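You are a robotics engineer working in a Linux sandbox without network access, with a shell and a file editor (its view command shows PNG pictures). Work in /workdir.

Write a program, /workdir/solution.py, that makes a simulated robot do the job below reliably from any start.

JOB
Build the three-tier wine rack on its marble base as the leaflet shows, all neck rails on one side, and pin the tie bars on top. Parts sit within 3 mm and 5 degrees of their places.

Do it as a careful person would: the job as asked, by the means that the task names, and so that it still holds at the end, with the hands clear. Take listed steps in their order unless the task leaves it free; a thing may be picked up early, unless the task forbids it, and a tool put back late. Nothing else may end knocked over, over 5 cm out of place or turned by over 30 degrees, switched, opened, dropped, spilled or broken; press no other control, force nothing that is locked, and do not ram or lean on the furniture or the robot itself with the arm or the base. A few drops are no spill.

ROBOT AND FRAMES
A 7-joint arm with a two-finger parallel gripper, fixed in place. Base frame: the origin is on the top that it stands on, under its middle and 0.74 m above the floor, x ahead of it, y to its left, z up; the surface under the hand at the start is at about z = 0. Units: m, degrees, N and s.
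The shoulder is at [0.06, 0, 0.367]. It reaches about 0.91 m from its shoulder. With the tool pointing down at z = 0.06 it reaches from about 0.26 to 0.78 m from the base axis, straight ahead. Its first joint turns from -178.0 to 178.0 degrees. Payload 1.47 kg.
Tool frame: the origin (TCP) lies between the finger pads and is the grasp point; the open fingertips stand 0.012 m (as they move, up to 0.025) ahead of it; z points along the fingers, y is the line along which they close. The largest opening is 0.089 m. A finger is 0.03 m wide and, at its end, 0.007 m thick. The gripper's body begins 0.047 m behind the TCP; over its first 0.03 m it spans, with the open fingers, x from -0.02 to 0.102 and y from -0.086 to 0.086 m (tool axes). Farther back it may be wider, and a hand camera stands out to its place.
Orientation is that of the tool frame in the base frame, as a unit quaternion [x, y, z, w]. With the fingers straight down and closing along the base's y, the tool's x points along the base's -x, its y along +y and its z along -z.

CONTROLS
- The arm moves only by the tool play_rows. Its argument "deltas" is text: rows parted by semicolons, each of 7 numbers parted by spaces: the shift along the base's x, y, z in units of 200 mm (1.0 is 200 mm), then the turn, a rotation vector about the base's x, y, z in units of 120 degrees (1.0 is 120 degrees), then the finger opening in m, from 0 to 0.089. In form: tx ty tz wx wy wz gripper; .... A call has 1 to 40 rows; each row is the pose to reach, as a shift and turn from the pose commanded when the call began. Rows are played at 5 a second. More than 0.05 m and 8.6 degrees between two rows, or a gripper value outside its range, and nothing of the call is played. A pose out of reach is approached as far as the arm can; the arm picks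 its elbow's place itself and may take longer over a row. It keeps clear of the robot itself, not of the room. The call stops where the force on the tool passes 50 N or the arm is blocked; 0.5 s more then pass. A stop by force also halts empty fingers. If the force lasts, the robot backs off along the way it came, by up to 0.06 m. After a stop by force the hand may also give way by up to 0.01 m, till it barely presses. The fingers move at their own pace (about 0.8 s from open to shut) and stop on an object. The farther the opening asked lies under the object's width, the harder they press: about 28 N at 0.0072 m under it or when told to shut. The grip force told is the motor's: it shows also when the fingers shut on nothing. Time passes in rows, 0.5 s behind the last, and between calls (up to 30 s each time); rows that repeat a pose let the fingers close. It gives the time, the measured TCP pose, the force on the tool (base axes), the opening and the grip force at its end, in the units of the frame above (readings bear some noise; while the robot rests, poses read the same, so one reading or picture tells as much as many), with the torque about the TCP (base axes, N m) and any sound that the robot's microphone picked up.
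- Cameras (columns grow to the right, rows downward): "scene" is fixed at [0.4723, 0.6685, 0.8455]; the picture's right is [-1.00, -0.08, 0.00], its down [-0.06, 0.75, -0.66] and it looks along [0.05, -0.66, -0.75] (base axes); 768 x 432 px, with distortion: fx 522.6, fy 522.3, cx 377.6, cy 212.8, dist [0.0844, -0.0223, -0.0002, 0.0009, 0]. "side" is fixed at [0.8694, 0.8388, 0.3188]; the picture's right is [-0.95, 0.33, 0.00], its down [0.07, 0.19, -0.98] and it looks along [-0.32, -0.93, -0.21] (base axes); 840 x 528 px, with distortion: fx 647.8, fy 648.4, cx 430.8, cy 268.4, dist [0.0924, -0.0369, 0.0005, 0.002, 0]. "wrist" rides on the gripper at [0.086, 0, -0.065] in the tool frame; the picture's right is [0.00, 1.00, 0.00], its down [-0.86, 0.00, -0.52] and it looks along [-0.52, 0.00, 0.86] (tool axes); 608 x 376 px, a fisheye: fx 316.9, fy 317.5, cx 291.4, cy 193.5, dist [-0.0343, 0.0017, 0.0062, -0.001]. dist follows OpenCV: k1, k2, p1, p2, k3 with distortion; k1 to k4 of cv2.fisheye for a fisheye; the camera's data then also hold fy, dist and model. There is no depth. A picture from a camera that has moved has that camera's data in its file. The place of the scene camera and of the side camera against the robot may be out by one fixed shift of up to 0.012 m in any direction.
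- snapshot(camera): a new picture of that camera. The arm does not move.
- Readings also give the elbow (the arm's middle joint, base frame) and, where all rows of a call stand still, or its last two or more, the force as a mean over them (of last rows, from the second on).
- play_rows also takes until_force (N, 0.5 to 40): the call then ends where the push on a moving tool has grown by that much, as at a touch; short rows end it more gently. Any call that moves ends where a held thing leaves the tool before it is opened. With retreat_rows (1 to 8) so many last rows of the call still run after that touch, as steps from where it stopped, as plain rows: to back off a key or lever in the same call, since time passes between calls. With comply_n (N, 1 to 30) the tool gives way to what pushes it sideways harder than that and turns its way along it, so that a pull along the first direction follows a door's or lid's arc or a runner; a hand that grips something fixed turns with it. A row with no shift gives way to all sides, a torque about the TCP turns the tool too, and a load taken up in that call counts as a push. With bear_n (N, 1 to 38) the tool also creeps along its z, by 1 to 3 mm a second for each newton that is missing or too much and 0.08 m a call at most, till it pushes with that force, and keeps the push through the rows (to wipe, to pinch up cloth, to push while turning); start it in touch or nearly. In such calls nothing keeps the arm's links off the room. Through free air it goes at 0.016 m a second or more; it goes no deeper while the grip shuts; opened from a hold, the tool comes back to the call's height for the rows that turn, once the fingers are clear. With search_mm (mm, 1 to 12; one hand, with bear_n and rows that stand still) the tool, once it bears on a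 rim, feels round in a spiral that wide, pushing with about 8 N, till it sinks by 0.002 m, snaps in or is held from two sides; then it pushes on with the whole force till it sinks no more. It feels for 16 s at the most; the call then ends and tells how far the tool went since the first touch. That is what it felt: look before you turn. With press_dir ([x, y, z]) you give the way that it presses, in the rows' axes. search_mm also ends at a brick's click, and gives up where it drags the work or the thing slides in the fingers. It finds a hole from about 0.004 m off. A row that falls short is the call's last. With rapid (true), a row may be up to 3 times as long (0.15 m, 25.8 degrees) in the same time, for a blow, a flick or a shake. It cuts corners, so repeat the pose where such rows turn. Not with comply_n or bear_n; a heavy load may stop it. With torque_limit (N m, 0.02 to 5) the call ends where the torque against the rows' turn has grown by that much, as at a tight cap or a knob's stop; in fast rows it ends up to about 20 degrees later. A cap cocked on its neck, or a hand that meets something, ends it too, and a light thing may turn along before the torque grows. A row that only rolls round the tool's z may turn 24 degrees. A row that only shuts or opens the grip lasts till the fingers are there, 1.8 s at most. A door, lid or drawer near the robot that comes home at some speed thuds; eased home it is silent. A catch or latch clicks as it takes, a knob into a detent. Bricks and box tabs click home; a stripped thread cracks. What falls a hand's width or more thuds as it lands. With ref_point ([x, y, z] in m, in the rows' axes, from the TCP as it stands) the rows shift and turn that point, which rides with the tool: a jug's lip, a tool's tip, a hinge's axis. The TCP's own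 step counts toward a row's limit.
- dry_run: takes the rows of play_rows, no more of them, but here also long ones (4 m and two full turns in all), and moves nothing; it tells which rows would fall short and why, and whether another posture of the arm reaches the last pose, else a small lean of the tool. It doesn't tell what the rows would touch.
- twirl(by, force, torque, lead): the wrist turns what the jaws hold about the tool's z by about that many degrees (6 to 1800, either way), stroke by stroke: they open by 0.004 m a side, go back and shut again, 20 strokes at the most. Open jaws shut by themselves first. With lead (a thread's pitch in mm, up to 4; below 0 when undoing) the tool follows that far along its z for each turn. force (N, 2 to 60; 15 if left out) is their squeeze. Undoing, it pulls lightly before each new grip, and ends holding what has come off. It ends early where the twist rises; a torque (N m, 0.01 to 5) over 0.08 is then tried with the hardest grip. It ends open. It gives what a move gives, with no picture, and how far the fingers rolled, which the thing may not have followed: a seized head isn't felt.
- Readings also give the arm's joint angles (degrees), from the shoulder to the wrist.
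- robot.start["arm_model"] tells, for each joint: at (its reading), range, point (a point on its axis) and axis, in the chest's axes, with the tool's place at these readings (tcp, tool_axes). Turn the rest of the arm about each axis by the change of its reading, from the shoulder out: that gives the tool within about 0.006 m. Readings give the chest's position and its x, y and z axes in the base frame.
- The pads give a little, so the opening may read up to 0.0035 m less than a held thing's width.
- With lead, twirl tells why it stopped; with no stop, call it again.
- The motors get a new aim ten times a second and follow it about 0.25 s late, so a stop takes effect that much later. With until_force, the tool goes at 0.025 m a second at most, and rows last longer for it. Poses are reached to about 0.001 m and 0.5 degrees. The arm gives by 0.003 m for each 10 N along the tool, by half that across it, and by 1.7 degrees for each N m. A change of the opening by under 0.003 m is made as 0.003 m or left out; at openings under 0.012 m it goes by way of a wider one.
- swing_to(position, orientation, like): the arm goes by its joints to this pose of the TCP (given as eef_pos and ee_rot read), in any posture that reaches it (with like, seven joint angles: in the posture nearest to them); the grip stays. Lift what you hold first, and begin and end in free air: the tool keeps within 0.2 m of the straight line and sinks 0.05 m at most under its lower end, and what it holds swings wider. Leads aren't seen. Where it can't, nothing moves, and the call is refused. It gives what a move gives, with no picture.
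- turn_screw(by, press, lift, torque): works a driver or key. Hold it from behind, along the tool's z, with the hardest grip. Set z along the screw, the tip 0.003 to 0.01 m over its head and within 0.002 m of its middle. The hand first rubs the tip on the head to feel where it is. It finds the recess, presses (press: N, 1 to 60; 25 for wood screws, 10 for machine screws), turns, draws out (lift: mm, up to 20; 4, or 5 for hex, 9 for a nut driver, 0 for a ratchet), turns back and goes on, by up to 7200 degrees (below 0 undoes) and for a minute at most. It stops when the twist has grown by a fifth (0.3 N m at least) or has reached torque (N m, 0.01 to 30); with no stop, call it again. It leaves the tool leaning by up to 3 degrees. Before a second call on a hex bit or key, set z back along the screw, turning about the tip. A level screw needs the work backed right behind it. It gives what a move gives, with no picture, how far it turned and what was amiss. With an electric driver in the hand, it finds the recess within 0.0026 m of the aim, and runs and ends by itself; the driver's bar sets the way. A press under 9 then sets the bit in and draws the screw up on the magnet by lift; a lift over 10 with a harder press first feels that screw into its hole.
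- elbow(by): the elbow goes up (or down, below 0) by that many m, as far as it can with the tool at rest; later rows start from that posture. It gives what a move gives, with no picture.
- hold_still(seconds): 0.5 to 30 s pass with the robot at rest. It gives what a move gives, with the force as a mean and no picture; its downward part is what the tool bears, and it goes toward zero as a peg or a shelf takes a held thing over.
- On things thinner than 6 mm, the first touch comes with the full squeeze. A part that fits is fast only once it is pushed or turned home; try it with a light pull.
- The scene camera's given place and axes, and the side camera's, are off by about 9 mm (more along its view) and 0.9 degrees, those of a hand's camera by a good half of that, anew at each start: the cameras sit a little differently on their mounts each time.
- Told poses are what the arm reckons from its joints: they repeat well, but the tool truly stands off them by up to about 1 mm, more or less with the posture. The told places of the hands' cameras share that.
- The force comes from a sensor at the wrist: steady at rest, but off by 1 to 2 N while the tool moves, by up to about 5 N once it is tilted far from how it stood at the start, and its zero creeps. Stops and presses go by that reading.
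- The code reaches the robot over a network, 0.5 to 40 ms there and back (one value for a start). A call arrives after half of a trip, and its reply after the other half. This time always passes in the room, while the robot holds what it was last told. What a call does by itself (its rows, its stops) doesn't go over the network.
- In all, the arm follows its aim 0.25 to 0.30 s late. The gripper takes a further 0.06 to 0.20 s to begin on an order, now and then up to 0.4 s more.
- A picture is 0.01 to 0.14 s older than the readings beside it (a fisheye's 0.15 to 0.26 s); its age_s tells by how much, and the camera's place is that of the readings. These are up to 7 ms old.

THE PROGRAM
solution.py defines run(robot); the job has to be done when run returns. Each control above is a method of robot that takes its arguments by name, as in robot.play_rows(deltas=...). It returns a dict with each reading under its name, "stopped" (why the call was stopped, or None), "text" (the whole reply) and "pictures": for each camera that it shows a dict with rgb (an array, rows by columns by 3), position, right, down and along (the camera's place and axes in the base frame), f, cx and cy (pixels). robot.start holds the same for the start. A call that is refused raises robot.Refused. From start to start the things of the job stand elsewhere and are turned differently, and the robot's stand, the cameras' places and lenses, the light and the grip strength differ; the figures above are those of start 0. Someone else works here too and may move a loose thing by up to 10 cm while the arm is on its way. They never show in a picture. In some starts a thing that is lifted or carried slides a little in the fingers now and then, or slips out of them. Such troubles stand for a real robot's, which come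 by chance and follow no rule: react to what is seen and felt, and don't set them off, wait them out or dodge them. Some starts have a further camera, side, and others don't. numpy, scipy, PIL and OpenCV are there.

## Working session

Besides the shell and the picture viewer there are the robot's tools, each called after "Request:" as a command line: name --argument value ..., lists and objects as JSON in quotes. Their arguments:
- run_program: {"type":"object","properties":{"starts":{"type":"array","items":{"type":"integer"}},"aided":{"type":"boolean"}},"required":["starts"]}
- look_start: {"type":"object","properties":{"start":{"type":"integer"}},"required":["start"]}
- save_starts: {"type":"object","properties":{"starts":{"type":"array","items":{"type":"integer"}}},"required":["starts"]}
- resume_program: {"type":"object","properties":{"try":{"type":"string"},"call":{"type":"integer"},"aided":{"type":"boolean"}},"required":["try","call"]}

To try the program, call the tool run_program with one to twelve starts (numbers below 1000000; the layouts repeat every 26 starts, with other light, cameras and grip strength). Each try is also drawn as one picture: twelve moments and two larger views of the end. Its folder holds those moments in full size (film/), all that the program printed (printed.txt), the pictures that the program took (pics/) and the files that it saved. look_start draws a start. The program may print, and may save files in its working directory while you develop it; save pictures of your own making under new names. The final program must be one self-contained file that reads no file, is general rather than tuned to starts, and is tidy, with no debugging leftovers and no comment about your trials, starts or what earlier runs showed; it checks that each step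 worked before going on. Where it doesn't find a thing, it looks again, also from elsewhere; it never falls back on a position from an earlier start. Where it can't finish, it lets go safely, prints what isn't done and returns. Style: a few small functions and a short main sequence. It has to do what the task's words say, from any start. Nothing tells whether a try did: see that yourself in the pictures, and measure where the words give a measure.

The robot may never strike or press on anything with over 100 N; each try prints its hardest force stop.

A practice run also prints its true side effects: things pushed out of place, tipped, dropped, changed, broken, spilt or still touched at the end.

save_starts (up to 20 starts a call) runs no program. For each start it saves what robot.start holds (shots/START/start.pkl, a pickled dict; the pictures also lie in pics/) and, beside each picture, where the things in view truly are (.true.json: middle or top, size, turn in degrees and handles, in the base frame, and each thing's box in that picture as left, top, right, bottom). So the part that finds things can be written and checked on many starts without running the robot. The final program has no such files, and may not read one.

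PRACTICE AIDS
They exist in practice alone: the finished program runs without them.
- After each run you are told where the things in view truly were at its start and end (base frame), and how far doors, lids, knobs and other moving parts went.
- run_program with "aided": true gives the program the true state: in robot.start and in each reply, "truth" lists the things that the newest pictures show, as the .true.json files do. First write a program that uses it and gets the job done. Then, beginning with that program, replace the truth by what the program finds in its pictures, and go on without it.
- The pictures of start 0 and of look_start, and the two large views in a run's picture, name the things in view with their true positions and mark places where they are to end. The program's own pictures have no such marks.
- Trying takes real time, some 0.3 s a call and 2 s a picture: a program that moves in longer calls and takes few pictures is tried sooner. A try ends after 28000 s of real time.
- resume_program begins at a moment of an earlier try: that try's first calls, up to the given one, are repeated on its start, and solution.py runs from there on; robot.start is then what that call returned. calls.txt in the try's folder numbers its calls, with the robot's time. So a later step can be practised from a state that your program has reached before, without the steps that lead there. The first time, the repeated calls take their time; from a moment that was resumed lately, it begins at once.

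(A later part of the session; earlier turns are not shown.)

```bash
cd /workdir; ls; wc -l src/*; cat src/a_base.py src/b_view.py
```

```text
ba0.py
build.py
cal.pkl
calls.py
common.py
dev.py
dry.py
e.py
ev.py
exp_tail.py
explib.py
geo.py
kin.py
m0.npy
mc
mc0.py
mc1.py
mc2.py
meas.py
meas2.py
mont.py
o1.txt
o2.txt
pics
pins.pkl
pins.py
plot_layouts.py
rows.npy
runs
scenes.pkl
shots
slips.py
solution.py
src
src_v0
src_v1
src_v2
src_v3
src_v4
src_v5
start0
stats.py
sub.py
t1.py
t10.py
t11.py
t12.py
t13.py
t14.py
t15.py
t16.py
t17.py
t18.py
t19.py
t2.py
t20.py
t21.py
t22.py
t23.py
t24.py
t3.py
t30.py
t31.py
t32.py
t33.py
t34.py
t35.py
t36.py
t37.py
t38.py
t39.py
t4.py
t40.py
t41.py
t5.py
t6.py
t7.py
t8.py
t9.py
v
  177 src/a_base.py
   62 src/arm0.py
  145 src/b_view.py
  133 src/c_fit.py
  377 src/d_plan.py
  219 src/e_scene.py
   97 src/f_arm.py
  370 src/g_job.py
  102 src/z_dev.py
 1682 total
"""Builds the three-tier wine rack on its marble base, guided by the wrist camera and by touch."""
from contextlib import suppress
from copy import copy
from dataclasses import dataclass, replace
from functools import cache
from itertools import islice, product

import cv2
import numpy as np
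from numpy.linalg import inv
from scipy.spatial import cKDTree
from scipy.spatial.transform import Rotation
from scipy.special import expit

MM = 0.001
UP = np.array([0.0, 0.0, 1.0])
FLAT = np.array([1.0, 1.0, 0.0])


class Setback(Exception):
    """A step did not work and may be tried afresh."""


class Lost(Setback):
    """A thing is no longer where it was believed to be."""

    def __init__(self, reason, thing):
        super().__init__(reason)
        self.thing = thing


class Cramped(Setback):
    """The arm has wound itself into a posture in which it cannot go on."""


class Stuck(Exception):
    """The job cannot go on."""


# ---------------------------------------------------------------- frames

def turn(axis, degrees):
    """Pose turned about its x (0), y (1) or z (2) axis."""
    c, s = np.cos(np.radians(degrees)), np.sin(np.radians(degrees))
    i, j = (axis + 1) % 3, (axis + 2) % 3
    pose = np.eye(4)
    pose[i, i], pose[i, j], pose[j, i], pose[j, j] = c, -s, s, c
    return pose


def shift(offset, axes=np.eye(3)):
    pose = np.eye(4)
    pose[:3, :3], pose[:3, 3] = axes, offset
    return pose


def nudge(step, about=np.zeros(3)):
    """Motion by a shift (step[:3]) and a rotation vector (step[3:]) about a point."""
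    return shift(about + step[:3], Rotation.from_rotvec(step[3:]).as_matrix()) @ shift(-about)


def apply(pose, points):
    return np.asarray(points) @ pose[:3, :3].T + pose[:3, 3]


def heading(vector):
    return np.degrees(np.arctan2(vector[1], vector[0]))


def length(vectors):
    return np.linalg.norm(vectors, axis=-1)


def apart(a, b):
    """Distance (m) and angle (degrees) between two poses."""
    cosine = (np.sum(a[:3, :3] * b[:3, :3]) - 1) / 2
    return length(a[:3, 3] - b[:3, 3]), np.degrees(np.arccos(np.clip(cosine, -1, 1)))


# ---------------------------------------------------------------- the parts

def dense(line, step):
    """The polyline with points at most a step apart."""
    line = np.array(line, float)
    pieces = [np.linspace(a, b, int(length(b - a) / step) + 2)[:-1] for a, b in zip(line, line[1:])]
    return np.concatenate(pieces + [line[-1:]])


def block(size_x, size_y, height, step=8):
    """Shapes are stacks of closed rings, sized in mm, with the origin in the middle of the foot."""
    ring = dense(np.array([(-1, -1), (1, -1), (1, 1), (-1, 1), (-1, -1)]) * [size_x / 2, size_y / 2], step)
    return MM * np.array([np.insert(ring, 2, z, axis=1) for z in (0, height)])


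def lathe(*profile):
    angle = np.linspace(0, 2 * np.pi, 25)
    return MM * np.array([np.c_[r * np.cos(angle), r * np.sin(angle), 0 * angle + z] for r, z in dense(profile, 12)])


def rail(half_notch, depth):
    """A rail's shape and its notched top face."""
    radius = (half_notch ** 2 + depth ** 2) / (2 * depth)
    x = np.linspace(-half_notch, half_notch, 13)
    z = 40 - depth + radius - np.sqrt(radius ** 2 - x ** 2)
    top = dense([(-118, 40), *zip(x - 43, z), *zip(x + 43, z), (118, 40)], 8)
    side = np.r_[top, dense([(118, 40), (118, 0), (-118, 0), (-118, 40)], 8)]
    rings = MM * np.array([np.insert(side, 1, y, axis=1) for y in (-11, 11)])
    return rings, rings[:, :len(top)].swapaxes(0, 1)


class Kind:
    """A sort of part; its face is the surface whose outline shows best while it stands upright."""

    def __init__(self, name, colour, rings, face=None, holes=(), is_round=False):
        self.name, self.colour, self.rings, self.is_round = name, colour, rings, is_round
        self.face = rings if face is None else face
        self.size = np.ptp(rings, axis=(0, 1))
        self.holes = np.array([(x * MM, 0, self.size[2]) for x in holes])


BASE = Kind('marble base', 'pale', block(260, 160, 20), block(259, 159, 18.9)[1:])
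HOLDER = Kind('post holder', 'wood', block(200, 148, 22), block(200, 148, 22)[1:])
NECK = Kind('neck rail', 'wood', *rail(15, 10), holes=(-102, 102))
BELLY = Kind('belly rail', 'wood', *rail(35, 22), holes=(-102, 102))
BAR = Kind('tie bar', 'brown', block(138, 24, 14), holes=(-55, 55))
POST = Kind('post', 'black', lathe((2.8, 0), (5, 3), (5, 15), (11, 15), (11, 77), (5, 77), (5, 89), (2.8, 92)),
            is_round=True)
PIN = Kind('pin', 'brass', lathe((2.8, 0), (5, 3), (5, 29.5), (10.5, 29.5), (10.5, 40.5), (7.2, 44)), is_round=True)
LEAFLET = Kind('leaflet', 'pale', block(420, 302, 2))
WALL = Kind('wall', 'pale', block(1000, 4000, 2000, 500))
SILL = Kind('window sill', 'pale', block(1054, 4000, 45, 500))
RIM = lathe((5.4, 0))[0]
SOCKETS = MM * np.array(list(product((-78, -26, 26, 78), (-52, 0, 52), (7,))))


@dataclass(eq=False)
class Thing:
    kind: Kind
    pose: np.ndarray

    @property
    def points(self):
        return apply(self.pose, self.kind.rings).reshape(-1, 3)

    @property
    def middle(self):
        return apply(self.pose, UP * self.kind.size[2] / 2)

    @property
    def top(self):
        return self.points[:, 2].max()

    @property
    def bottom(self):
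        return self.points[:, 2].min()

    @property
    def long_axis(self):
        return self.pose[:3, np.argmax(self.kind.size)]

    @property
    def upright(self):
        return self.pose[2, 2] > 0.8

    @property
    def figure(self):
        """The shape that pictures are compared with, in the thing's own frame."""
        return self.kind.face if self.upright else self.kind.rings

    def is_under(self, place):
        return (np.abs(apply(inv(self.pose), place)) < self.kind.size / 2)[:2].all()

    def bears(self, other):
        """Whether the other thing stands on this one or sticks in it."""
        return self.upright and self.is_under(other.middle) and other.bottom - 0.003 < self.top < other.top - 0.005


# ---------------------------------------------------------------- pictures

# A finger's inner and outer face at each z of the tool frame, in mm.
FINGER = ((0, 7, 25), (0, 7, 16), (0, 7, 6), (0, 12, 4), (0, 14, -12), (4, 22, -18), (4, 35, -32), (4, 43, -62))
# The gamma and the colour mixes that fall most sharply at the edge of each material.
CONTRASTS = {'pale': (1.7, [(1, 0, 0)]), 'wood': (1.7, [(1, 0, -1)]), 'brown': (1.7, [(1.5, -0.8, -1), (0, -0.7, 0)]),
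             'brass': (0.6, [(0.3, 0.5, -1)]), 'black': (1.7, [(-0.4, -0.4, -0.2)])}
ON_TABLE = np.diag([0.02, 0.02, 0, 0, 0, 0.1])
SLIGHTLY = np.diag([0.003, 0.003, 0.003, 0.03, 0.03, 0.03])
FIXED = np.zeros((6, 6))
FROM_NEAR, FROM_AFAR = (8, 5, 3, 2), (16, 12, 8, 5, 3, 2, 2)  # how many pixels off each round of a fit looks for edges


def fingers(opening):
    """The shapes of both fingers in the tool frame."""
    drawn_back = 0.055 - np.sqrt(0.055 ** 2 - (opening / 2 - 0.009) ** 2)
    rings = MM * np.array([[(-15, a, z), (-15, b, z), (15, b, z), (15, a, z), (-15, a, z)] for a, b, z in FINGER])
    rings += [0, opening / 2, -drawn_back]
    return rings, rings * [1, -1, 1]


def sample(image, pixels):
    """The image's values at an array of pixel positions."""
    shape = pixels.shape[:-1]
    grid = np.float32(pixels).reshape(shape[0], -1, 2)
    return cv2.remap(image, grid, None, cv2.INTER_LINEAR).reshape(shape + image.shape[2:])


def paint(canvas, rings):
    """Fills the silhouette of a shape whose rings are given in pixels."""
    rings = np.int32(np.round(rings * 16))
    quads = np.stack([rings[:-1, :-1], rings[:-1, 1:], rings[1:, 1:], rings[1:, :-1]], 2).reshape(-1, 4, 2)
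    for polygon in (rings[0], rings[-1], *quads):
        cv2.fillPoly(canvas, [polygon], 1, shift=4)
    return canvas


def grow(mask, cells):
    return cv2.dilate(np.uint8(mask), cv2.getStructuringElement(cv2.MORPH_ELLIPSE, (2 * cells + 1,) * 2))


def tones(rgb):
    """Lightness, warmth and greenness on a log scale."""
    red, green, blue = np.moveaxis(np.log(rgb + 6), -1, 0)
    return np.stack([green, red - blue, green - (red + blue) / 2], -1)


class Camera:
    """What all wrist pictures share: the table's tones, the correction of the mount and the things that may hide others."""

    def __init__(self, picture):
        found = tones(cv2.blur(np.float32(picture['rgb']), (5, 5))).reshape(-1, 3)
        found = found[found[:, 0] > 3.9]
        self.table = np.median(found[found[:, 1] < np.percentile(found[:, 1], 5) + 0.17], 0)
        self.mount, self.crowd = np.eye(4), lambda thing: []


class View:
    """One picture of the wrist camera."""

    def __init__(self, camera, picture, tool, opening):
        self.camera, self.tool, self.opening = camera, tool, opening
        axes = np.array([picture['right'], picture['down'], picture['along']]).T
        self.told = shift(picture['position'], Rotation.from_matrix(axes).as_matrix())
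        self.focus = np.array([picture['f'], picture['fy']])
        self.centre = np.array([picture['cx'], picture['cy']])
        self.angles = np.linspace(0, 1.5, 300)
        self.radii = self.angles * np.polyval([*picture['dist'][::-1], 1], self.angles ** 2)
        self.rgb = cv2.GaussianBlur(np.float32(picture['rgb']), (0, 0), 0.6)
        self.mask()

    @property
    def pose(self):
        return self.told @ self.camera.mount

    def mask(self):
        """Blanks out the rim of the lens and the fingers."""
        rows, columns = np.indices(self.rgb.shape[:2])
        hidden = np.uint8(np.hypot(columns - self.centre[0], rows - self.centre[1]) > 1.01 * self.focus[0])
        hidden[[0, -1]] = hidden[:, [0, -1]] = 1
        for finger in fingers(self.opening):
            paint(hidden, self.project(apply(self.tool, finger)))
        self.sight = 1 - grow(hidden, 5)

    def project(self, points):
        local = apply(inv(self.pose), points)
        off_axis = length(local[..., :2]) + 1e-12
        radius = np.interp(np.arctan2(off_axis, local[..., 2]), self.angles, self.radii)
        return self.centre + self.focus * local[..., :2] * (radius / off_axis)[..., None]

    def in_sight(self, pixels):
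        return sample(self.sight, pixels) > 0

    def sight_down_to(self, z):
        """The pixels in sight that no known thing above this height takes up."""
        hidden = 1 - self.sight
        for thing in self.camera.crowd(None):
            if thing.top > z and apply(inv(self.pose), thing.points)[:, 2].min() > 0:
                paint(hidden, self.project(apply(thing.pose, thing.kind.rings)))
        return 1 - hidden

    def unhidden(self, points, thing):
        """Which of the thing's points do not lie behind the box of another one."""
        clear = np.ones(len(points), bool)
        for other in self.camera.crowd(thing):
            start = (points - other.middle) @ other.pose[:3, :3]
            way = (self.told[:3, 3] - points) @ other.pose[:3, :3] + 1e-9
            middle, half = -start / way, np.abs(other.kind.size / 2 / way)
            clear &= (middle - half).max(1, initial=0) > (middle + half).min(1, initial=1)
        return clear

    def likeness(self, colour, pixels):
        """From 0 to 1, how well these pixels suit a material."""
        light, warm, green = np.moveaxis(tones(sample(self.rgb, pixels)) - self.camera.table, -1, 0)
        table = expit((0.2 - warm) / 0.03) * expit((0.45 - light) / 0.05) * expit((0.08 - green) / 0.015)
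        black = expit((-0.4 - light) / 0.1) * expit((0.58 - warm) / 0.04)
        brown = expit((-0.03 - green) / 0.01) * expit((0.15 - light) / 0.08)
        others = {'pale': expit((light + 0.1) / 0.08) * expit((0.54 - warm) / 0.03),
                  'wood': expit((warm - 0.53) / 0.04) * expit(green / 0.012) * expit((light + 0.5) / 0.2),
                  'brown': brown, 'black': black, 'brass': (1 - black) * (1 - brown)}
        return table if colour == 'table' else (1 - table) * others[colour]


def outline(view, thing, zoom=4):
    """Pixels in sight along the thing's expected outline and holes, their outward normals and their points in space."""
    points = apply(thing.pose, thing.figure)
    pixels = view.project(points)
    low, high = np.clip([pixels.min((0, 1)) - 2, pixels.max((0, 1)) + 2], 0, view.rgb.shape[1::-1])
    canvas = paint(np.zeros(np.int32((high - low) * zoom + 1)[::-1], np.uint8), (pixels - low) * zoom)
    points = points.reshape(-1, 3)
    for hole in thing.kind.holes if thing.upright else ():
        rim = apply(thing.pose, hole + RIM)
        cv2.fillPoly(canvas, [np.int32((view.project(rim) - low) * zoom * 16)], 0, shift=4)
        points = np.r_[points, rim]
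    lines = [c[:, 0] for c in cv2.findContours(canvas, cv2.RETR_LIST, cv2.CHAIN_APPROX_NONE)[0] if len(c) > 30]
    if not lines:
        return np.zeros((0, 2)), np.zeros((0, 2)), np.zeros((0, 3))
    edge = np.concatenate([c[::6] for c in lines]) / zoom + low
    along = np.concatenate([(np.roll(c, -5, 0) - np.roll(c, 5, 0))[::6] for c in lines])
    normals = along[:, ::-1] * [-1, 1] / np.maximum(length(along), 1)[:, None]
    points = points[cKDTree(view.project(points)).query(edge)[1]]
    seen = view.in_sight(edge) & view.unhidden(points, thing)
    return edge[seen], normals[seen], points[seen]
```

```bash
cd /workdir; cat src/c_fit.py
```

```text
def edges(view, thing, reach):
    """For each outline point: its place, its normal and how many pixels out the pictured edge lies (nan if none)."""
    pixels, normals, points = outline(view, thing)
    if not len(pixels):
        return points, normals, np.zeros(0)
    steps, out = np.arange(-reach, reach + 0.1, 0.5), normals[:, None]
    line = pixels[:, None] + steps[:, None] * out
    inner, outer = sample(view.rgb, line - 0.75 * out), sample(view.rgb, line + 0.75 * out)
    gamma, mixes = CONTRASTS[thing.kind.colour]
    fall = np.inner(inner ** gamma - outer ** gamma, mixes).max(-1)
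    fall /= gamma * (inner.mean((1, 2))[:, None] + 1) ** (gamma - 1)
    before, here, after = fall[:, :-2], fall[:, 1:-1], fall[:, 2:]
    plausible = (0.15 + view.likeness(thing.kind.colour, line - 2 * out)) * (1 - 0.5 * (steps / reach) ** 2)
    merit = here * (here > before) * (here >= after) * plausible[:, 1:-1]
    best = np.arange(len(merit)), merit.argmax(1)
    offsets = steps[best[1] + 1] + 0.25 * (after - before)[best] / np.maximum((2 * here - before - after)[best], 1e-6)
    return points, normals, np.where(merit[best] > 4, offsets, np.nan)


def fit(views, groups, reaches=FROM_NEAR, freedom=ON_TABLE, mount_freedom=FIXED):
    """Moves each rigid group of things, and the camera's mount, until the outlines lie on the pictured edges."""
    moved = np.zeros(6 * len(groups) + 6)
    for reach in reaches:
        stiffness, pull = np.eye(len(moved)), -moved
        pivots = [np.mean([thing.middle for thing in group], 0) for group in groups]
        for view, (k, group) in product(views, enumerate(groups)):
            points, normals, offsets = map(np.concatenate, zip(*(edges(view, thing, reach) for thing in group)))
            points, normals, offsets = (a[np.isfinite(offsets)] for a in (points, normals, offsets))
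            flow = (view.project(points[:, None] + 1e-5 * np.eye(3)) - view.project(points)[:, None]) / 1e-5
            slope = np.sum(flow * normals[:, None], -1)
            axes, eye = view.pose[:3, :3], view.pose[:3, 3]
            rows = np.c_[np.c_[slope, np.cross(points - pivots[k], slope)] @ freedom,
                         -np.c_[slope @ axes, np.cross(points - eye, slope) @ axes] @ mount_freedom]
            weighted = 0.04 * rows.T / (1 + (offsets / (0.3 * reach)) ** 2)
            columns = np.r_[6 * k:6 * k + 6, -6:0]
            stiffness[np.ix_(columns, columns)] += weighted @ rows
            pull[columns] += weighted @ offsets
        step = np.linalg.solve(stiffness, pull)
        moved += step
        for group, pivot, own in zip(groups, pivots, step.reshape(-1, 6)):
            for thing in group:
                thing.pose = nudge(freedom @ own, pivot) @ thing.pose
        views[0].camera.mount = views[0].camera.mount @ nudge(mount_freedom @ step[-6:])


def match(views, thing, trust=0):
    """Share of the thing's outline that lies on pictured edges; it tends to the trust where little is in sight."""
    offsets = np.concatenate([edges(view, thing, 3)[2] for view in views])
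    return (np.sum(np.abs(offsets) < 1.2) + 10 * trust) / (len(offsets) + 10)


def measure(views, group, freedom):
    """The motion that would take a rigid group of things to where the views show it."""
    believed = [thing.pose for thing in group]
    fit(views, [group], freedom=freedom)
    motion = group[0].pose @ inv(believed[0])
    for thing, pose in zip(group, believed):
        thing.pose = pose
    return motion


def locate(views, thing, freedom, reaches=FROM_NEAR, trust=0):
    """The thing as the views show it, and how well that matches.

    Long edges look alike all along, so a level thing that matches poorly is also tried shifted lengthwise.
    """
    believed, axis, options = thing.pose, thing.long_axis, []
    for offset in (0, 5, -5, 10, -10, 15, -15, 20, -20):
        thing.pose = shift(offset * MM * axis) @ believed
        fit(views, [[thing]], reaches, freedom)
        options.append((match(views, thing) - 0.07 * bool(offset), replace(thing), match(views, thing, trust)))
        if options[0][0] > 0.85 or abs(axis[2]) > 0.5:
            break
    thing.pose = believed
    return max(options, key=lambda option: option[0])[1:]


def is_in_place(views, thing, trust=1):
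    seen, score = locate(views, thing, SLIGHTLY / 2, trust=trust)
    return score > 0.42 and length(seen.middle - thing.middle) < 0.004


def is_gone(view, thing):
    """Whether the view shows bare table where the thing ought to be."""
    half = UP * thing.kind.size / 2
    pixels = view.project(apply(thing.pose, half + (thing.figure - half) * (1 - 0.012 / thing.kind.size)))
    seen = view.in_sight(pixels)
    return np.sum(view.likeness('table', pixels)[seen] > 0.5) > 0.22 * seen.sum() + 0.04 * seen.size


def level_grid(centre, half, z, cell):
    axis = np.arange(-half, half, cell)
    return np.stack(np.meshgrid(centre[0] + axis, centre[1] + axis, z), -1)[:, :, 0]


def find_hole(view, place):
    """The middle of a tie bar's hole near a place, or None."""
    grid = level_grid(place, 0.02, place[2], 0.00025)
    light, radii = tones(sample(view.rgb, view.project(grid)))[..., 0], length(grid - place)[48:113, 48:113]
    scores = cv2.matchTemplate(light, np.float32(radii > 0.0054), cv2.TM_CCOEFF_NORMED, mask=np.uint8(radii < 0.0078))
    _, score, _, (column, row) = cv2.minMaxLoc(np.nan_to_num(scores, posinf=0))
    hole = grid[32 + row, 32 + column]
    return hole if score > 0.7 and view.likeness('brown', view.project(hole + 1.4 * RIM)).mean() > 0.3 else None


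def overhead(views, colour, centre, half, z, cell):
    """A level grid and its likeness to the material, with most weight on the views that see a cell squarely."""
    grid, total, weights = level_grid(centre, half, z, cell), 0, 0.003
    for view in views:
        pixels, eye = view.project(grid), view.pose[:3, 3]
        weight = sample(view.sight_down_to(z - 0.004), pixels) * ((eye[2] - z) / length(grid - eye)) ** 6
        total, weights = total + weight * view.likeness(colour, pixels), weights + weight
    return grid, total / weights


def sightings(views, kind, posture, centre, half, count, cell=0.003):
    """The likeliest places of a kind of thing, found by sweeping its plan over the table."""
    shape = apply(posture, Thing(kind, posture).figure)
    grid, evidence = overhead(views, kind.colour, centre, half, shape[..., 2].max() - 0.008 * kind.is_round, cell)
    radius = length(shape[..., :2]).max()
    middle = int(radius / cell) + 4
    best, best_yaw = np.zeros((2, *evidence.shape))
    for yaw in np.arange(0, 180 if posture[2, 2] > 0.8 else 360, np.degrees(2 * cell / radius)):
        plan = paint(np.zeros((2 * middle + 1,) * 2, np.uint8), apply(turn(2, yaw), shape)[..., :2] / cell + middle)
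        ring = grow(plan, 2) - plan
        score = cv2.filter2D(evidence, -1, plan / plan.sum() - ring / ring.sum())
        best_yaw[score > best] = yaw
        best = np.maximum(best, score)
    peaks = np.argwhere((best == cv2.dilate(best, np.ones((9, 9)))) & (best > 0.2))
    peaks = sorted(map(tuple, peaks), key=lambda peak: -best[peak])[:count]
    return [Thing(kind, shift(grid[peak] * FLAT) @ turn(2, best_yaw[peak]) @ posture) for peak in peaks]
```

```bash
cd /workdir; cat src/d_plan.py
```

```text
# ---------------------------------------------------------------- reach and clearance

SHOULDER = np.array([0.06, 0.0, 0.367])
UPPER_ARM, FOREARM, HAND, WRIST_OFFSET = 0.298, 0.351, 0.247, 0.076
FOREARM_KINK = 13
FINGERTIP, WIDE_OPEN = 0.025, 0.089
DOWN = turn(0, 180)
NO_LOAD = np.zeros((0, 3))
PLATE = Thing(Kind('mounting plate', 'black', block(440, 356, 36)), shift([-0.08, 0.0425, 0.066]))
PEDESTAL = Thing(Kind('pedestal', 'black', lathe((135, 0), (135, 15)), is_round=True), np.eye(4))


def polar(pose):
    """A tool pose as seen from the first joint: bearing, radius, height, twist and the two parts of the tilt."""
    offset = pose[:3, 3] - SHOULDER
    axes = (turn(2, -heading(offset)) @ pose)[:3, :3]
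    tilt = np.array([axes[1, 2], -axes[0, 2], 0])
    tilt *= np.arctan2(length(tilt), -axes[2, 2]) / (length(tilt) + 1e-12)
    twist = heading([axes[0, 0] - axes[1, 1], axes[1, 0] + axes[0, 1]])
    return np.array([heading(offset), length(offset[:2]), pose[2, 3], twist, *tilt[:2]])


def from_polar(bearing, radius, z, twist, tilt_x=0.0, tilt_y=0.0):
    place = nudge(np.array([radius, 0, z, tilt_x, tilt_y, 0]))
    return shift(SHOULDER * FLAT) @ turn(2, bearing) @ place @ turn(2, twist) @ DOWN


def sweep(start, end, step=0.04):
    """Poses round the first joint from one polar pose to another, close enough together to be rows."""
    change = np.abs(end - start)
    way = np.hypot(np.radians(change[0]) * max(start[1], end[1]), length(change[1:3]))
    tilting = np.degrees(length(change[4:])) + change[3] * max(length(start[4:]), length(end[4:]))
    rotation = np.hypot(np.sum((end - start)[[0, 3]]), tilting) + 0.2 * tilting
    return [from_polar(*q) for q in np.linspace(start, end, int(max(way / step, rotation / 7.8) + 1.999))[1:]]


def route(poses, step=0.04):
    """Rows through these poses."""
    return [row for a, b in zip(poses, poses[1:]) for row in sweep(polar(a), polar(b), step)]


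def wrist(pose):
    flange = pose[:3, 3] - HAND * pose[:3, 2]
    inward = pose[:3, :2] @ ((SHOULDER - flange) @ pose[:3, :2])
    return flange + WRIST_OFFSET * inward / length(inward)


def forearm(pose):
    """The wrist's centre, the direction from there to the raised elbow, the wrist's slack and the forearm's roll.

    With the tool in line with the forearm the slack is 1, and the wrist may swing round to any side of the hand.
    """
    centre = wrist(pose)
    span, (outward, sideways) = length(centre - SHOULDER), turn(2, heading(centre - SHOULDER))[:3, :2].T
    cosine = (FOREARM ** 2 + span ** 2 - UPPER_ARM ** 2) / (2 * FOREARM * span)
    slope = np.arccos(min(cosine, 1)) + np.arcsin((SHOULDER - centre)[2] / span)
    bend = heading([pose[:3, 2] @ outward, -pose[2, 2]]) - np.degrees(slope) - FOREARM_KINK
    roll = heading([max(bend, 0) + 5, np.degrees(pose[:3, 2] @ sideways)])
    return centre, UP * np.sin(slope) - outward * np.cos(slope), max(1 - bend / 20, 0), roll


def strain(pose):
    """A cost for how awkward a pose is for the arm; infinite where it is out of reach."""
    if pose[2, 2] > -0.62:
        return np.inf
    (centre, _, slack, roll), (bearing, _, _, twist, _, _) = forearm(pose), polar(pose)
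    span, last_joint = length(centre - SHOULDER), abs(twist + roll + bearing - heading(centre - SHOULDER))
    if not (0.148 < span < 0.641 and slack < 2.1 and abs(twist) < 140 and -150 < bearing < 125):
        return np.inf
    near_limits = np.maximum([15 * (span - 0.61), 5 * (0.21 - span), (last_joint - 145) / 20], 0)
    return near_limits.sum() + 0.2 * (twist / 90) ** 2 + 0.3 * slack


def at_ease(pose, farthest=1.0):
    """The pose drawn in or out until the arm can swing round there, with the wrist no farther out than this."""
    outward = turn(2, polar(pose)[0])[:3, 0]
    for _ in range(4):
        arm = wrist(pose) - SHOULDER
        change = min(np.clip(arm @ outward, 0.25, farthest) - arm @ outward, 0.62 - length(arm))
        pose = shift(change * outward) @ pose
    return pose


@cache
def hand_balls(opening):
    """The hand as balls (x, y, z, radius) in the tool frame."""
    pads = [(x * MM, y, z, max(-z - 0.015, 0) / 12)
            for finger in fingers(opening) for _, y, z in finger[:, :2].reshape(-1, 3) for x in (-15, -7, 0, 7, 15)]
    camera = product((45, 68, 90), (-30, 0, 30), (-62, -90), (19,))
    body = product((0,), (-18, 0, 18), (-92, -125), (43,))
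    neck = product((0,), (0,), (-160, -200, -240), (50,))
    return np.r_[pads, MM * np.array([*camera, *body, *neck])]


def arm_balls(pose, opening):
    """Hand and forearm as balls in the base frame, with the elbow up."""
    (centre, to_elbow, slack, _), hand = forearm(pose), hand_balls(round(opening, 3))
    link = [(*centre + far * to_elbow, 0.075 + min(slack, 1) * (0.2 - far) / 4) for far in (0, 0.06, 0.12, 0.2)]
    return np.r_[np.c_[apply(pose, hand[:, :3]), hand[:, 3]], link]


def largest_patch(mask):
    """The map with only its largest solid patch left."""
    labels = cv2.connectedComponents(cv2.morphologyEx(np.uint8(mask), cv2.MORPH_OPEN, np.ones((3, 3))))[1]
    if not labels.any():
        raise Setback('the table and its leaflet are not in sight')
    return labels == np.bincount(labels[labels > 0]).argmax()


def find_leaflet(views, places, backward):
    """The leaflet that covers these places on the table and leans back roughly toward this heading."""
    frames = [turn(2, backward - 90 + angle) for angle in range(-15, 16)]
    frame = max(frames, key=lambda turned: np.min((places - places.mean(0)) @ turned[:3, 1]))
    x, y, _ = apply(inv(frame), places).T
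    middle = x.min() + LEAFLET.size[0] / 2 if x.mean() > 0 else x.max() - LEAFLET.size[0] / 2
    leaflet = Thing(LEAFLET, frame @ shift([middle, y.min(), 0.0055]) @ turn(0, 62) @ shift([0, LEAFLET.size[1] / 2, 0]))
    fit(views, [[leaflet]], (12, 8, 5, 3, 2))
    return leaflet


class Room:
    """The leaflet, the wall behind it, and maps of the distances to the table's edge and to what is not bare table."""
    HALF, CELL = 1.3, 0.005

    def __init__(self, views, base):
        grid, table = overhead(views, 'table', np.zeros(2), self.HALF, 0, self.CELL)
        pale = overhead(views, 'pale', np.zeros(2), self.HALF, 0, self.CELL)[1]
        bare = largest_patch((table > 0.45) & (length(grid - PLATE.middle) > 0.3))
        corners = cv2.boxPoints(cv2.minAreaRect(cv2.findNonZero(np.uint8(bare))))
        top = cv2.fillConvexPoly(np.zeros(bare.shape, np.uint8), np.int32(corners), 1) > 0
        paper = largest_patch((pale > 0.3) & (table < 0.04) & ~self.footprint([base]) & (grow(~top, 4) == 0))
        across = min(corners[1] - corners[0], corners[2] - corners[1], key=length)
        across *= np.sign(across @ (grid[paper].mean(0) - grid[top].mean(0))[:2])
        self.leaflet = find_leaflet(views, grid[paper], heading(across))
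        self.edge, self.clutter = self.distances(~top), self.distances(table < 0.2)
        depth = np.max(grid[top][:, :2] @ across) / length(across)
        self.wall = Thing(WALL, turn(2, heading(across)) @ shift([depth + 0.01 + WALL.size[0] / 2, 0, 0]))
        self.sill = Thing(SILL, shift(0.347 * UP) @ self.wall.pose)
        self.failed_poses = []

    def footprint(self, things):
        canvas = np.zeros((round(2 * self.HALF / self.CELL),) * 2, np.uint8)
        for thing in things:
            paint(canvas, (apply(thing.pose, thing.kind.rings)[..., :2] + self.HALF) / self.CELL)
        return grow(canvas, 5) > 0

    def account_for(self, things):
        """Takes known things off the map of clutter, as they will not stay there."""
        self.clutter = self.distances((self.clutter < 0) & ~self.footprint(things))

    def distances(self, mask):
        return (cv2.distanceTransform(np.uint8(~mask), cv2.DIST_L2, 5) - 0.5) * np.float32(self.CELL)

    def read(self, distances, places):
        return sample(distances, (places[..., :2] + self.HALF) / self.CELL)

    def is_at_hand(self, place):
        return self.read(self.edge, place[None])[0] > 0 and length(place) < 1


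class Obstacles:
    """What the arm and its load have to stay clear of: the room, and things as boxes or cylinders."""

    def __init__(self, room, things):
        things = [PLATE, PEDESTAL, room.wall, room.sill, room.leaflet, *things]
        self.axes = np.concatenate([thing.pose[:3, :3] for thing in things], 1)
        self.middles = np.concatenate([thing.middle @ thing.pose[:3, :3] for thing in things])
        self.radii = np.array([thing.kind.size[0] / 2 * thing.kind.is_round for thing in things])
        self.halves = np.concatenate([thing.kind.size / 2 * (UP if thing.kind.is_round else 1) for thing in things])

    def distances(self, points):
        """From each of the points (rows) to each of the things (columns)."""
        beyond = np.maximum(np.abs(points[:, :3] @ self.axes - self.middles) - self.halves, 0) ** 2
        return np.sqrt(np.maximum(np.sqrt(beyond[:, ::3] + beyond[:, 1::3]) - self.radii, 0) ** 2 + beyond[:, 2::3])

    def clearance(self, pose, opening, load=NO_LOAD):
        """How near the arm comes to anything, with the points of a load in the tool frame."""
        balls = np.r_[arm_balls(pose, opening), np.insert(apply(pose, load), 3, 0, axis=1)]
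        return min(np.min(self.distances(balls).T - balls[:, 3]), 1.6 * np.min(balls[:, 2] - balls[:, 3]))


def transit(start, end, obstacles, opening, load):
    """Rows of a way that keeps well clear of the obstacles: a low one, but a high one for a load that may droop."""
    def gap(pose):
        return min(obstacles.clearance(pose, opening, load), 0.025)

    def climb(pose, height):
        steps = [shift(share * max(height - pose[2, 3], 0) * UP) @ pose for share in (1, 0.75, 0.5, 0.25)]
        return next((step for step in steps if strain(step) < np.inf and gap(step) >= gap(pose)), pose), steps[0]

    best_cost, best, ideal = np.inf, None, 0.42 if length(load.sum(0)) > 0.07 * len(load) else 0
    for height in np.arange(min(start[2, 3], end[2, 3]), 0.55, 0.025):
        (up, over), (down, across) = climb(start, height), climb(end, height)
        for farthest in (0.62, 0.42, 0.28) if abs(height - ideal) < best_cost else ():
            corners = [start, up, at_ease(over, farthest), at_ease(across, farthest), down, end]
            gaps = np.array([gap(row) for row in [start] + route(corners, 0.02)])
            cost = abs(height - ideal) + np.sum(0.002 + 5 * (0.025 - gaps))
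            if cost < best_cost and gaps.min() > min(0.003, gaps[0], gaps[-1]) - 0.0015:
                best_cost, best = cost, corners
    if best is None:
        raise Setback('there is no clear way')
    return route(best)


# ---------------------------------------------------------------- grasps

LIFT, HOVER, RELEASE = 0.1, 0.045, 0.012
PITCHES = (0, -10, 10, -20, 20, -30, 30, -45, 45)
STEEP_PITCHES = (-65, 65, -85, 85, -110, 110, -135, 135, -170, 170)
ASIDES = [far * turn(2, angle)[:3, 0] for far in (0.04, 0.08) for angle in range(-120, 121, 40)]
STROKES = [0.06 * turn(2, angle)[:3, 0] for angle in range(0, 360, 15)]
SWERVES = [[]] + [[0.022 * UP, 0.035 * UP + aside] for aside in ASIDES] + [[0.012 * UP + aside] for aside in ASIDES]


@dataclass
class Plan:
    cost: float
    grip: np.ndarray  # the tool in the thing's frame
    opening: float
    swerve: list  # the corners of the hand's way in and out, from the grasp
    goal: np.ndarray = None


def width(kind, grip):
    """How wide a part is between the jaws."""
    return kind.size[2 if abs(grip[2, 1]) > 0.7 else 1]


def rolled(kind, degrees):
    """A part turned about the x axis through its middle."""
    return shift(UP * kind.size / 2) @ turn(0, degrees) @ shift(-UP * kind.size / 2)


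@cache
def spins(kind):
    """The turns that leave a kind of part looking the same."""
    turns = [turn(2, angle) for angle in range(0, 360, 15 if kind.is_round else 180)]
    return turns + [spin @ rolled(kind, 180) for spin in turns if kind in (POST, BAR)]


@cache
def grips(kind):
    """Ways to hold a kind of part as (cost, distance from its middle, tool in the part's frame), cheapest first."""
    if kind.is_round:
        spots = [(0, z, 0) for z in {POST: (57, 66), PIN: (37, 33)}[kind]]
        holds = product(PITCHES + STEEP_PITCHES, (0, -8, 8), (3, 5, 9, 17))
    else:
        x, _, z = kind.face[-1 if kind is BAR else ...].reshape(-1, 3).T / MM
        fars = [far for far in (0, 10, 20, 35, 50, 66, 85, 100, 110, 118) if far < x.max() + 1]
        spots = [(place, z[np.abs(x - place) < 16].mean() - (7 if kind is BAR else 10), 0)
                 for far in fars for place in {far, -far}]
        spots += [(place, z.max() / 2, roll) for far in fars[::3] for place in {far, -far} for roll in (90, 180, 270)
                  if z[np.abs(x - place) < 12].max() > z.max() - 1]
        holds = product(PITCHES, [0], (-1.5, 2, 5, 9, 17))
    ways = [(0.015 * (abs(pitch) + abs(x) + roll + 2 * abs(side)) + 3 / (depth + 4), abs(x) * MM,
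             rolled(kind, roll) @ shift([x * MM, 0, max(z, 0.28 * min(abs(pitch), 45)) * MM]) @ DOWN @ turn(1, pitch)
             @ shift([side * MM, 0, depth * MM - FINGERTIP]))
            for (x, z, roll), (pitch, side, depth) in product(spots, holds)]
    return sorted(ways, key=lambda way: way[0])


def crowding(clearance):
    return np.inf if clearance < 0.0018 else 250 * max(0.007 - clearance, 0)


def way_out(thing, pose, swerve):
    """The hand's corner poses from a grasp up into free air."""
    offsets = [np.zeros(3), *swerve]
    offsets.append(offsets[-1] * FLAT + max(LIFT, thing.top + 0.05 - pose[2, 3]) * UP)
    return [shift(offset) @ pose for offset in offsets]


def is_passable(way, opening, load, others, everything):
    """Whether the open hand gets in this way and the load out; going straight up, it may graze what it touches now."""
    gaps = others.distances(apply(way[0], load)).min(0)
    for step in route(way, 0.025):
        upward = length((step - way[0])[:2, 3]) < MM
        limits = np.where(gaps > 0.004, 0.003, gaps - upward)
        if (strain(step) == np.inf or everything.clearance(step, opening) < 0.0015
                or np.any(others.distances(apply(step, load)).min(0) <= limits)):
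            return False
    return True


def can_rise(pose, opening, load, obstacles, margin=0.008):
    """Whether the hand can climb with its load to above the rack, straight up or drawing in."""
    top = shift(max(0.36 - pose[2, 3], 0) * UP) @ pose
    return any(all(strain(step) < np.inf and obstacles.clearance(step, opening, load) > margin
                   for step in route([pose, end], 0.025)) for end in (top, at_ease(top, 0.42)))


def distrust(pose, failed):
    """A cost for hand poses like ones that have failed; infinite after three failures."""
    count = sum(all(np.less(apart(pose, tried), (0.012, 18))) for tried in failed)
    return count if count < 3 else np.inf


def best_pick(thing, grip, others, everything, failed=()):
    """The best plan to take a thing with this grip or a like one, or None."""
    options = []
    for like in (spin @ grip for spin in spins(thing.kind)):
        pose = thing.pose @ like
        if abs(pose[2, 1]) < 0.7 and (cost := strain(pose)) < np.inf:
            cost += 2 * abs(pose[2, 1]) + distrust(pose, failed)
            options += [(cost + crowding(everything.clearance(pose, opening)), like, opening)
                        for opening in width(thing.kind, grip) + np.array([0.015, 0.01, 0.006])]
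    for cost, like, opening in sorted((o for o in options if o[0] < np.inf), key=lambda o: o[0])[:6]:
        load = apply(inv(like), thing.kind.rings.reshape(-1, 3))
        for swerve in SWERVES:
            way = way_out(thing, thing.pose @ like, swerve)
            if is_passable(way, opening, load, others, everything) and can_rise(way[-1], opening, load, others):
                return Plan(cost + 5 * length((way[-1] - way[0])[:2, 3]), like, opening, swerve)
    return None


def best_place(kind, goal, grip, others):
    """(cost, pose of the part) of the best way to set a part down at a goal with this grip."""
    options = []
    for spin in spins(kind):
        poses = [shift(height * UP) @ goal @ spin @ grip for height in (0, HOVER)]
        cost = max(map(strain, poses))
        if cost < np.inf:
            room = min(others.clearance(pose, width(kind, grip) + spare) for pose in poses for spare in (0, RELEASE))
            options.append((cost + crowding(room) / 8, goal @ spin))
    for cost, pose in sorted(options, key=lambda option: option[0]):
        if cost < np.inf and can_rise(shift(HOVER * UP) @ pose @ grip, width(kind, grip), NO_LOAD, others, 0.003):
            return cost, pose
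    return np.inf, None


def plan_move(room, thing, goals, others, off_centre=1.0, bound=np.inf):
    """The cheapest plan that takes a thing to one of the goals, the earlier the better, or None."""
    around, everything, best = Obstacles(room, others), Obstacles(room, [*others, thing]), None
    for cost, distance, grip in grips(thing.kind) if goals and not any(map(thing.bears, others)) else ():
        plan = distance <= off_centre and cost < bound and best_pick(thing, grip, around, everything, room.failed_poses)
        for rank, goal in enumerate(goals if plan else ()):
            total = cost + plan.cost + 0.05 * rank
            if total < bound and (total := total + best_place(thing.kind, goal, grip, around)[0]) < bound:
                best, bound = replace(plan, cost=total, goal=goal), total
    return best


def fingertip_poses(spot):
    """Poses of the shut hand with its lowest corner on a spot, from upright to leaning far over."""
    for lean, toward, twist in product((0, 0.26, 0.52, 0.78), range(0, 360, 30), sorted(range(-125, 126, 25), key=abs)):
        if lean or not toward:
            pose = from_polar(*polar(shift(spot))[:3], twist, *lean * turn(2, toward)[:2, 0])
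            tips = apply(pose, np.concatenate(fingers(0))).reshape(-1, 3)
            yield shift(spot - tips[tips[:, 2] < tips[:, 2].min() + MM].mean(0)) @ pose


def plan_drag(room, thing, others):
    """Both ends of a stroke that draws a thing toward the open, with the fingertips behind it or else on top; or None."""
    around, everything, points = Obstacles(room, others), Obstacles(room, [*others, thing]), thing.points
    top = points[points[:, 2] > points[:, 2].max() - 0.003].mean(0)

    def gaps(stroke):
        return np.minimum(around.distances(points + stroke + 0.004 * UP).min(1), 0.12)

    def openness(stroke):
        return gaps(stroke).mean() + gaps(stroke + 0.12 * UP).mean() - abs(polar(shift(top + stroke))[1] - 0.48) / 2

    for stroke in sorted(STROKES, key=openness, reverse=True):
        if openness(stroke) > openness(0) and all(gaps(stroke / k).min() > min(gaps(0).min(), 0.004) - MM for k in (1, 2, 4)):
            back = -stroke / length(stroke)
            behind = top * FLAT + (np.max((points - top) @ back) + 0.02) * back + (points[:, 2].min() + 0.004) * UP
            for spot, obstacles in ((behind, everything), (top + 0.006 * back, around)):
                for start in fingertip_poses(spot):
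                    end = shift(stroke) @ start
                    way = [shift(HOVER * UP) @ start, start, end, shift(HOVER * UP) @ end]
                    if strain(start) < np.inf and obstacles.clearance(start, 0) > 0.003 and all(
                            strain(step) < np.inf and around.clearance(step, 0) > 0.003 for step in route(way, 0.02)):
                        if all(can_rise(pose, 0, NO_LOAD, around) for pose in way[::3]) and not distrust(start, room.failed_poses):
                            return start, end
    return None
```

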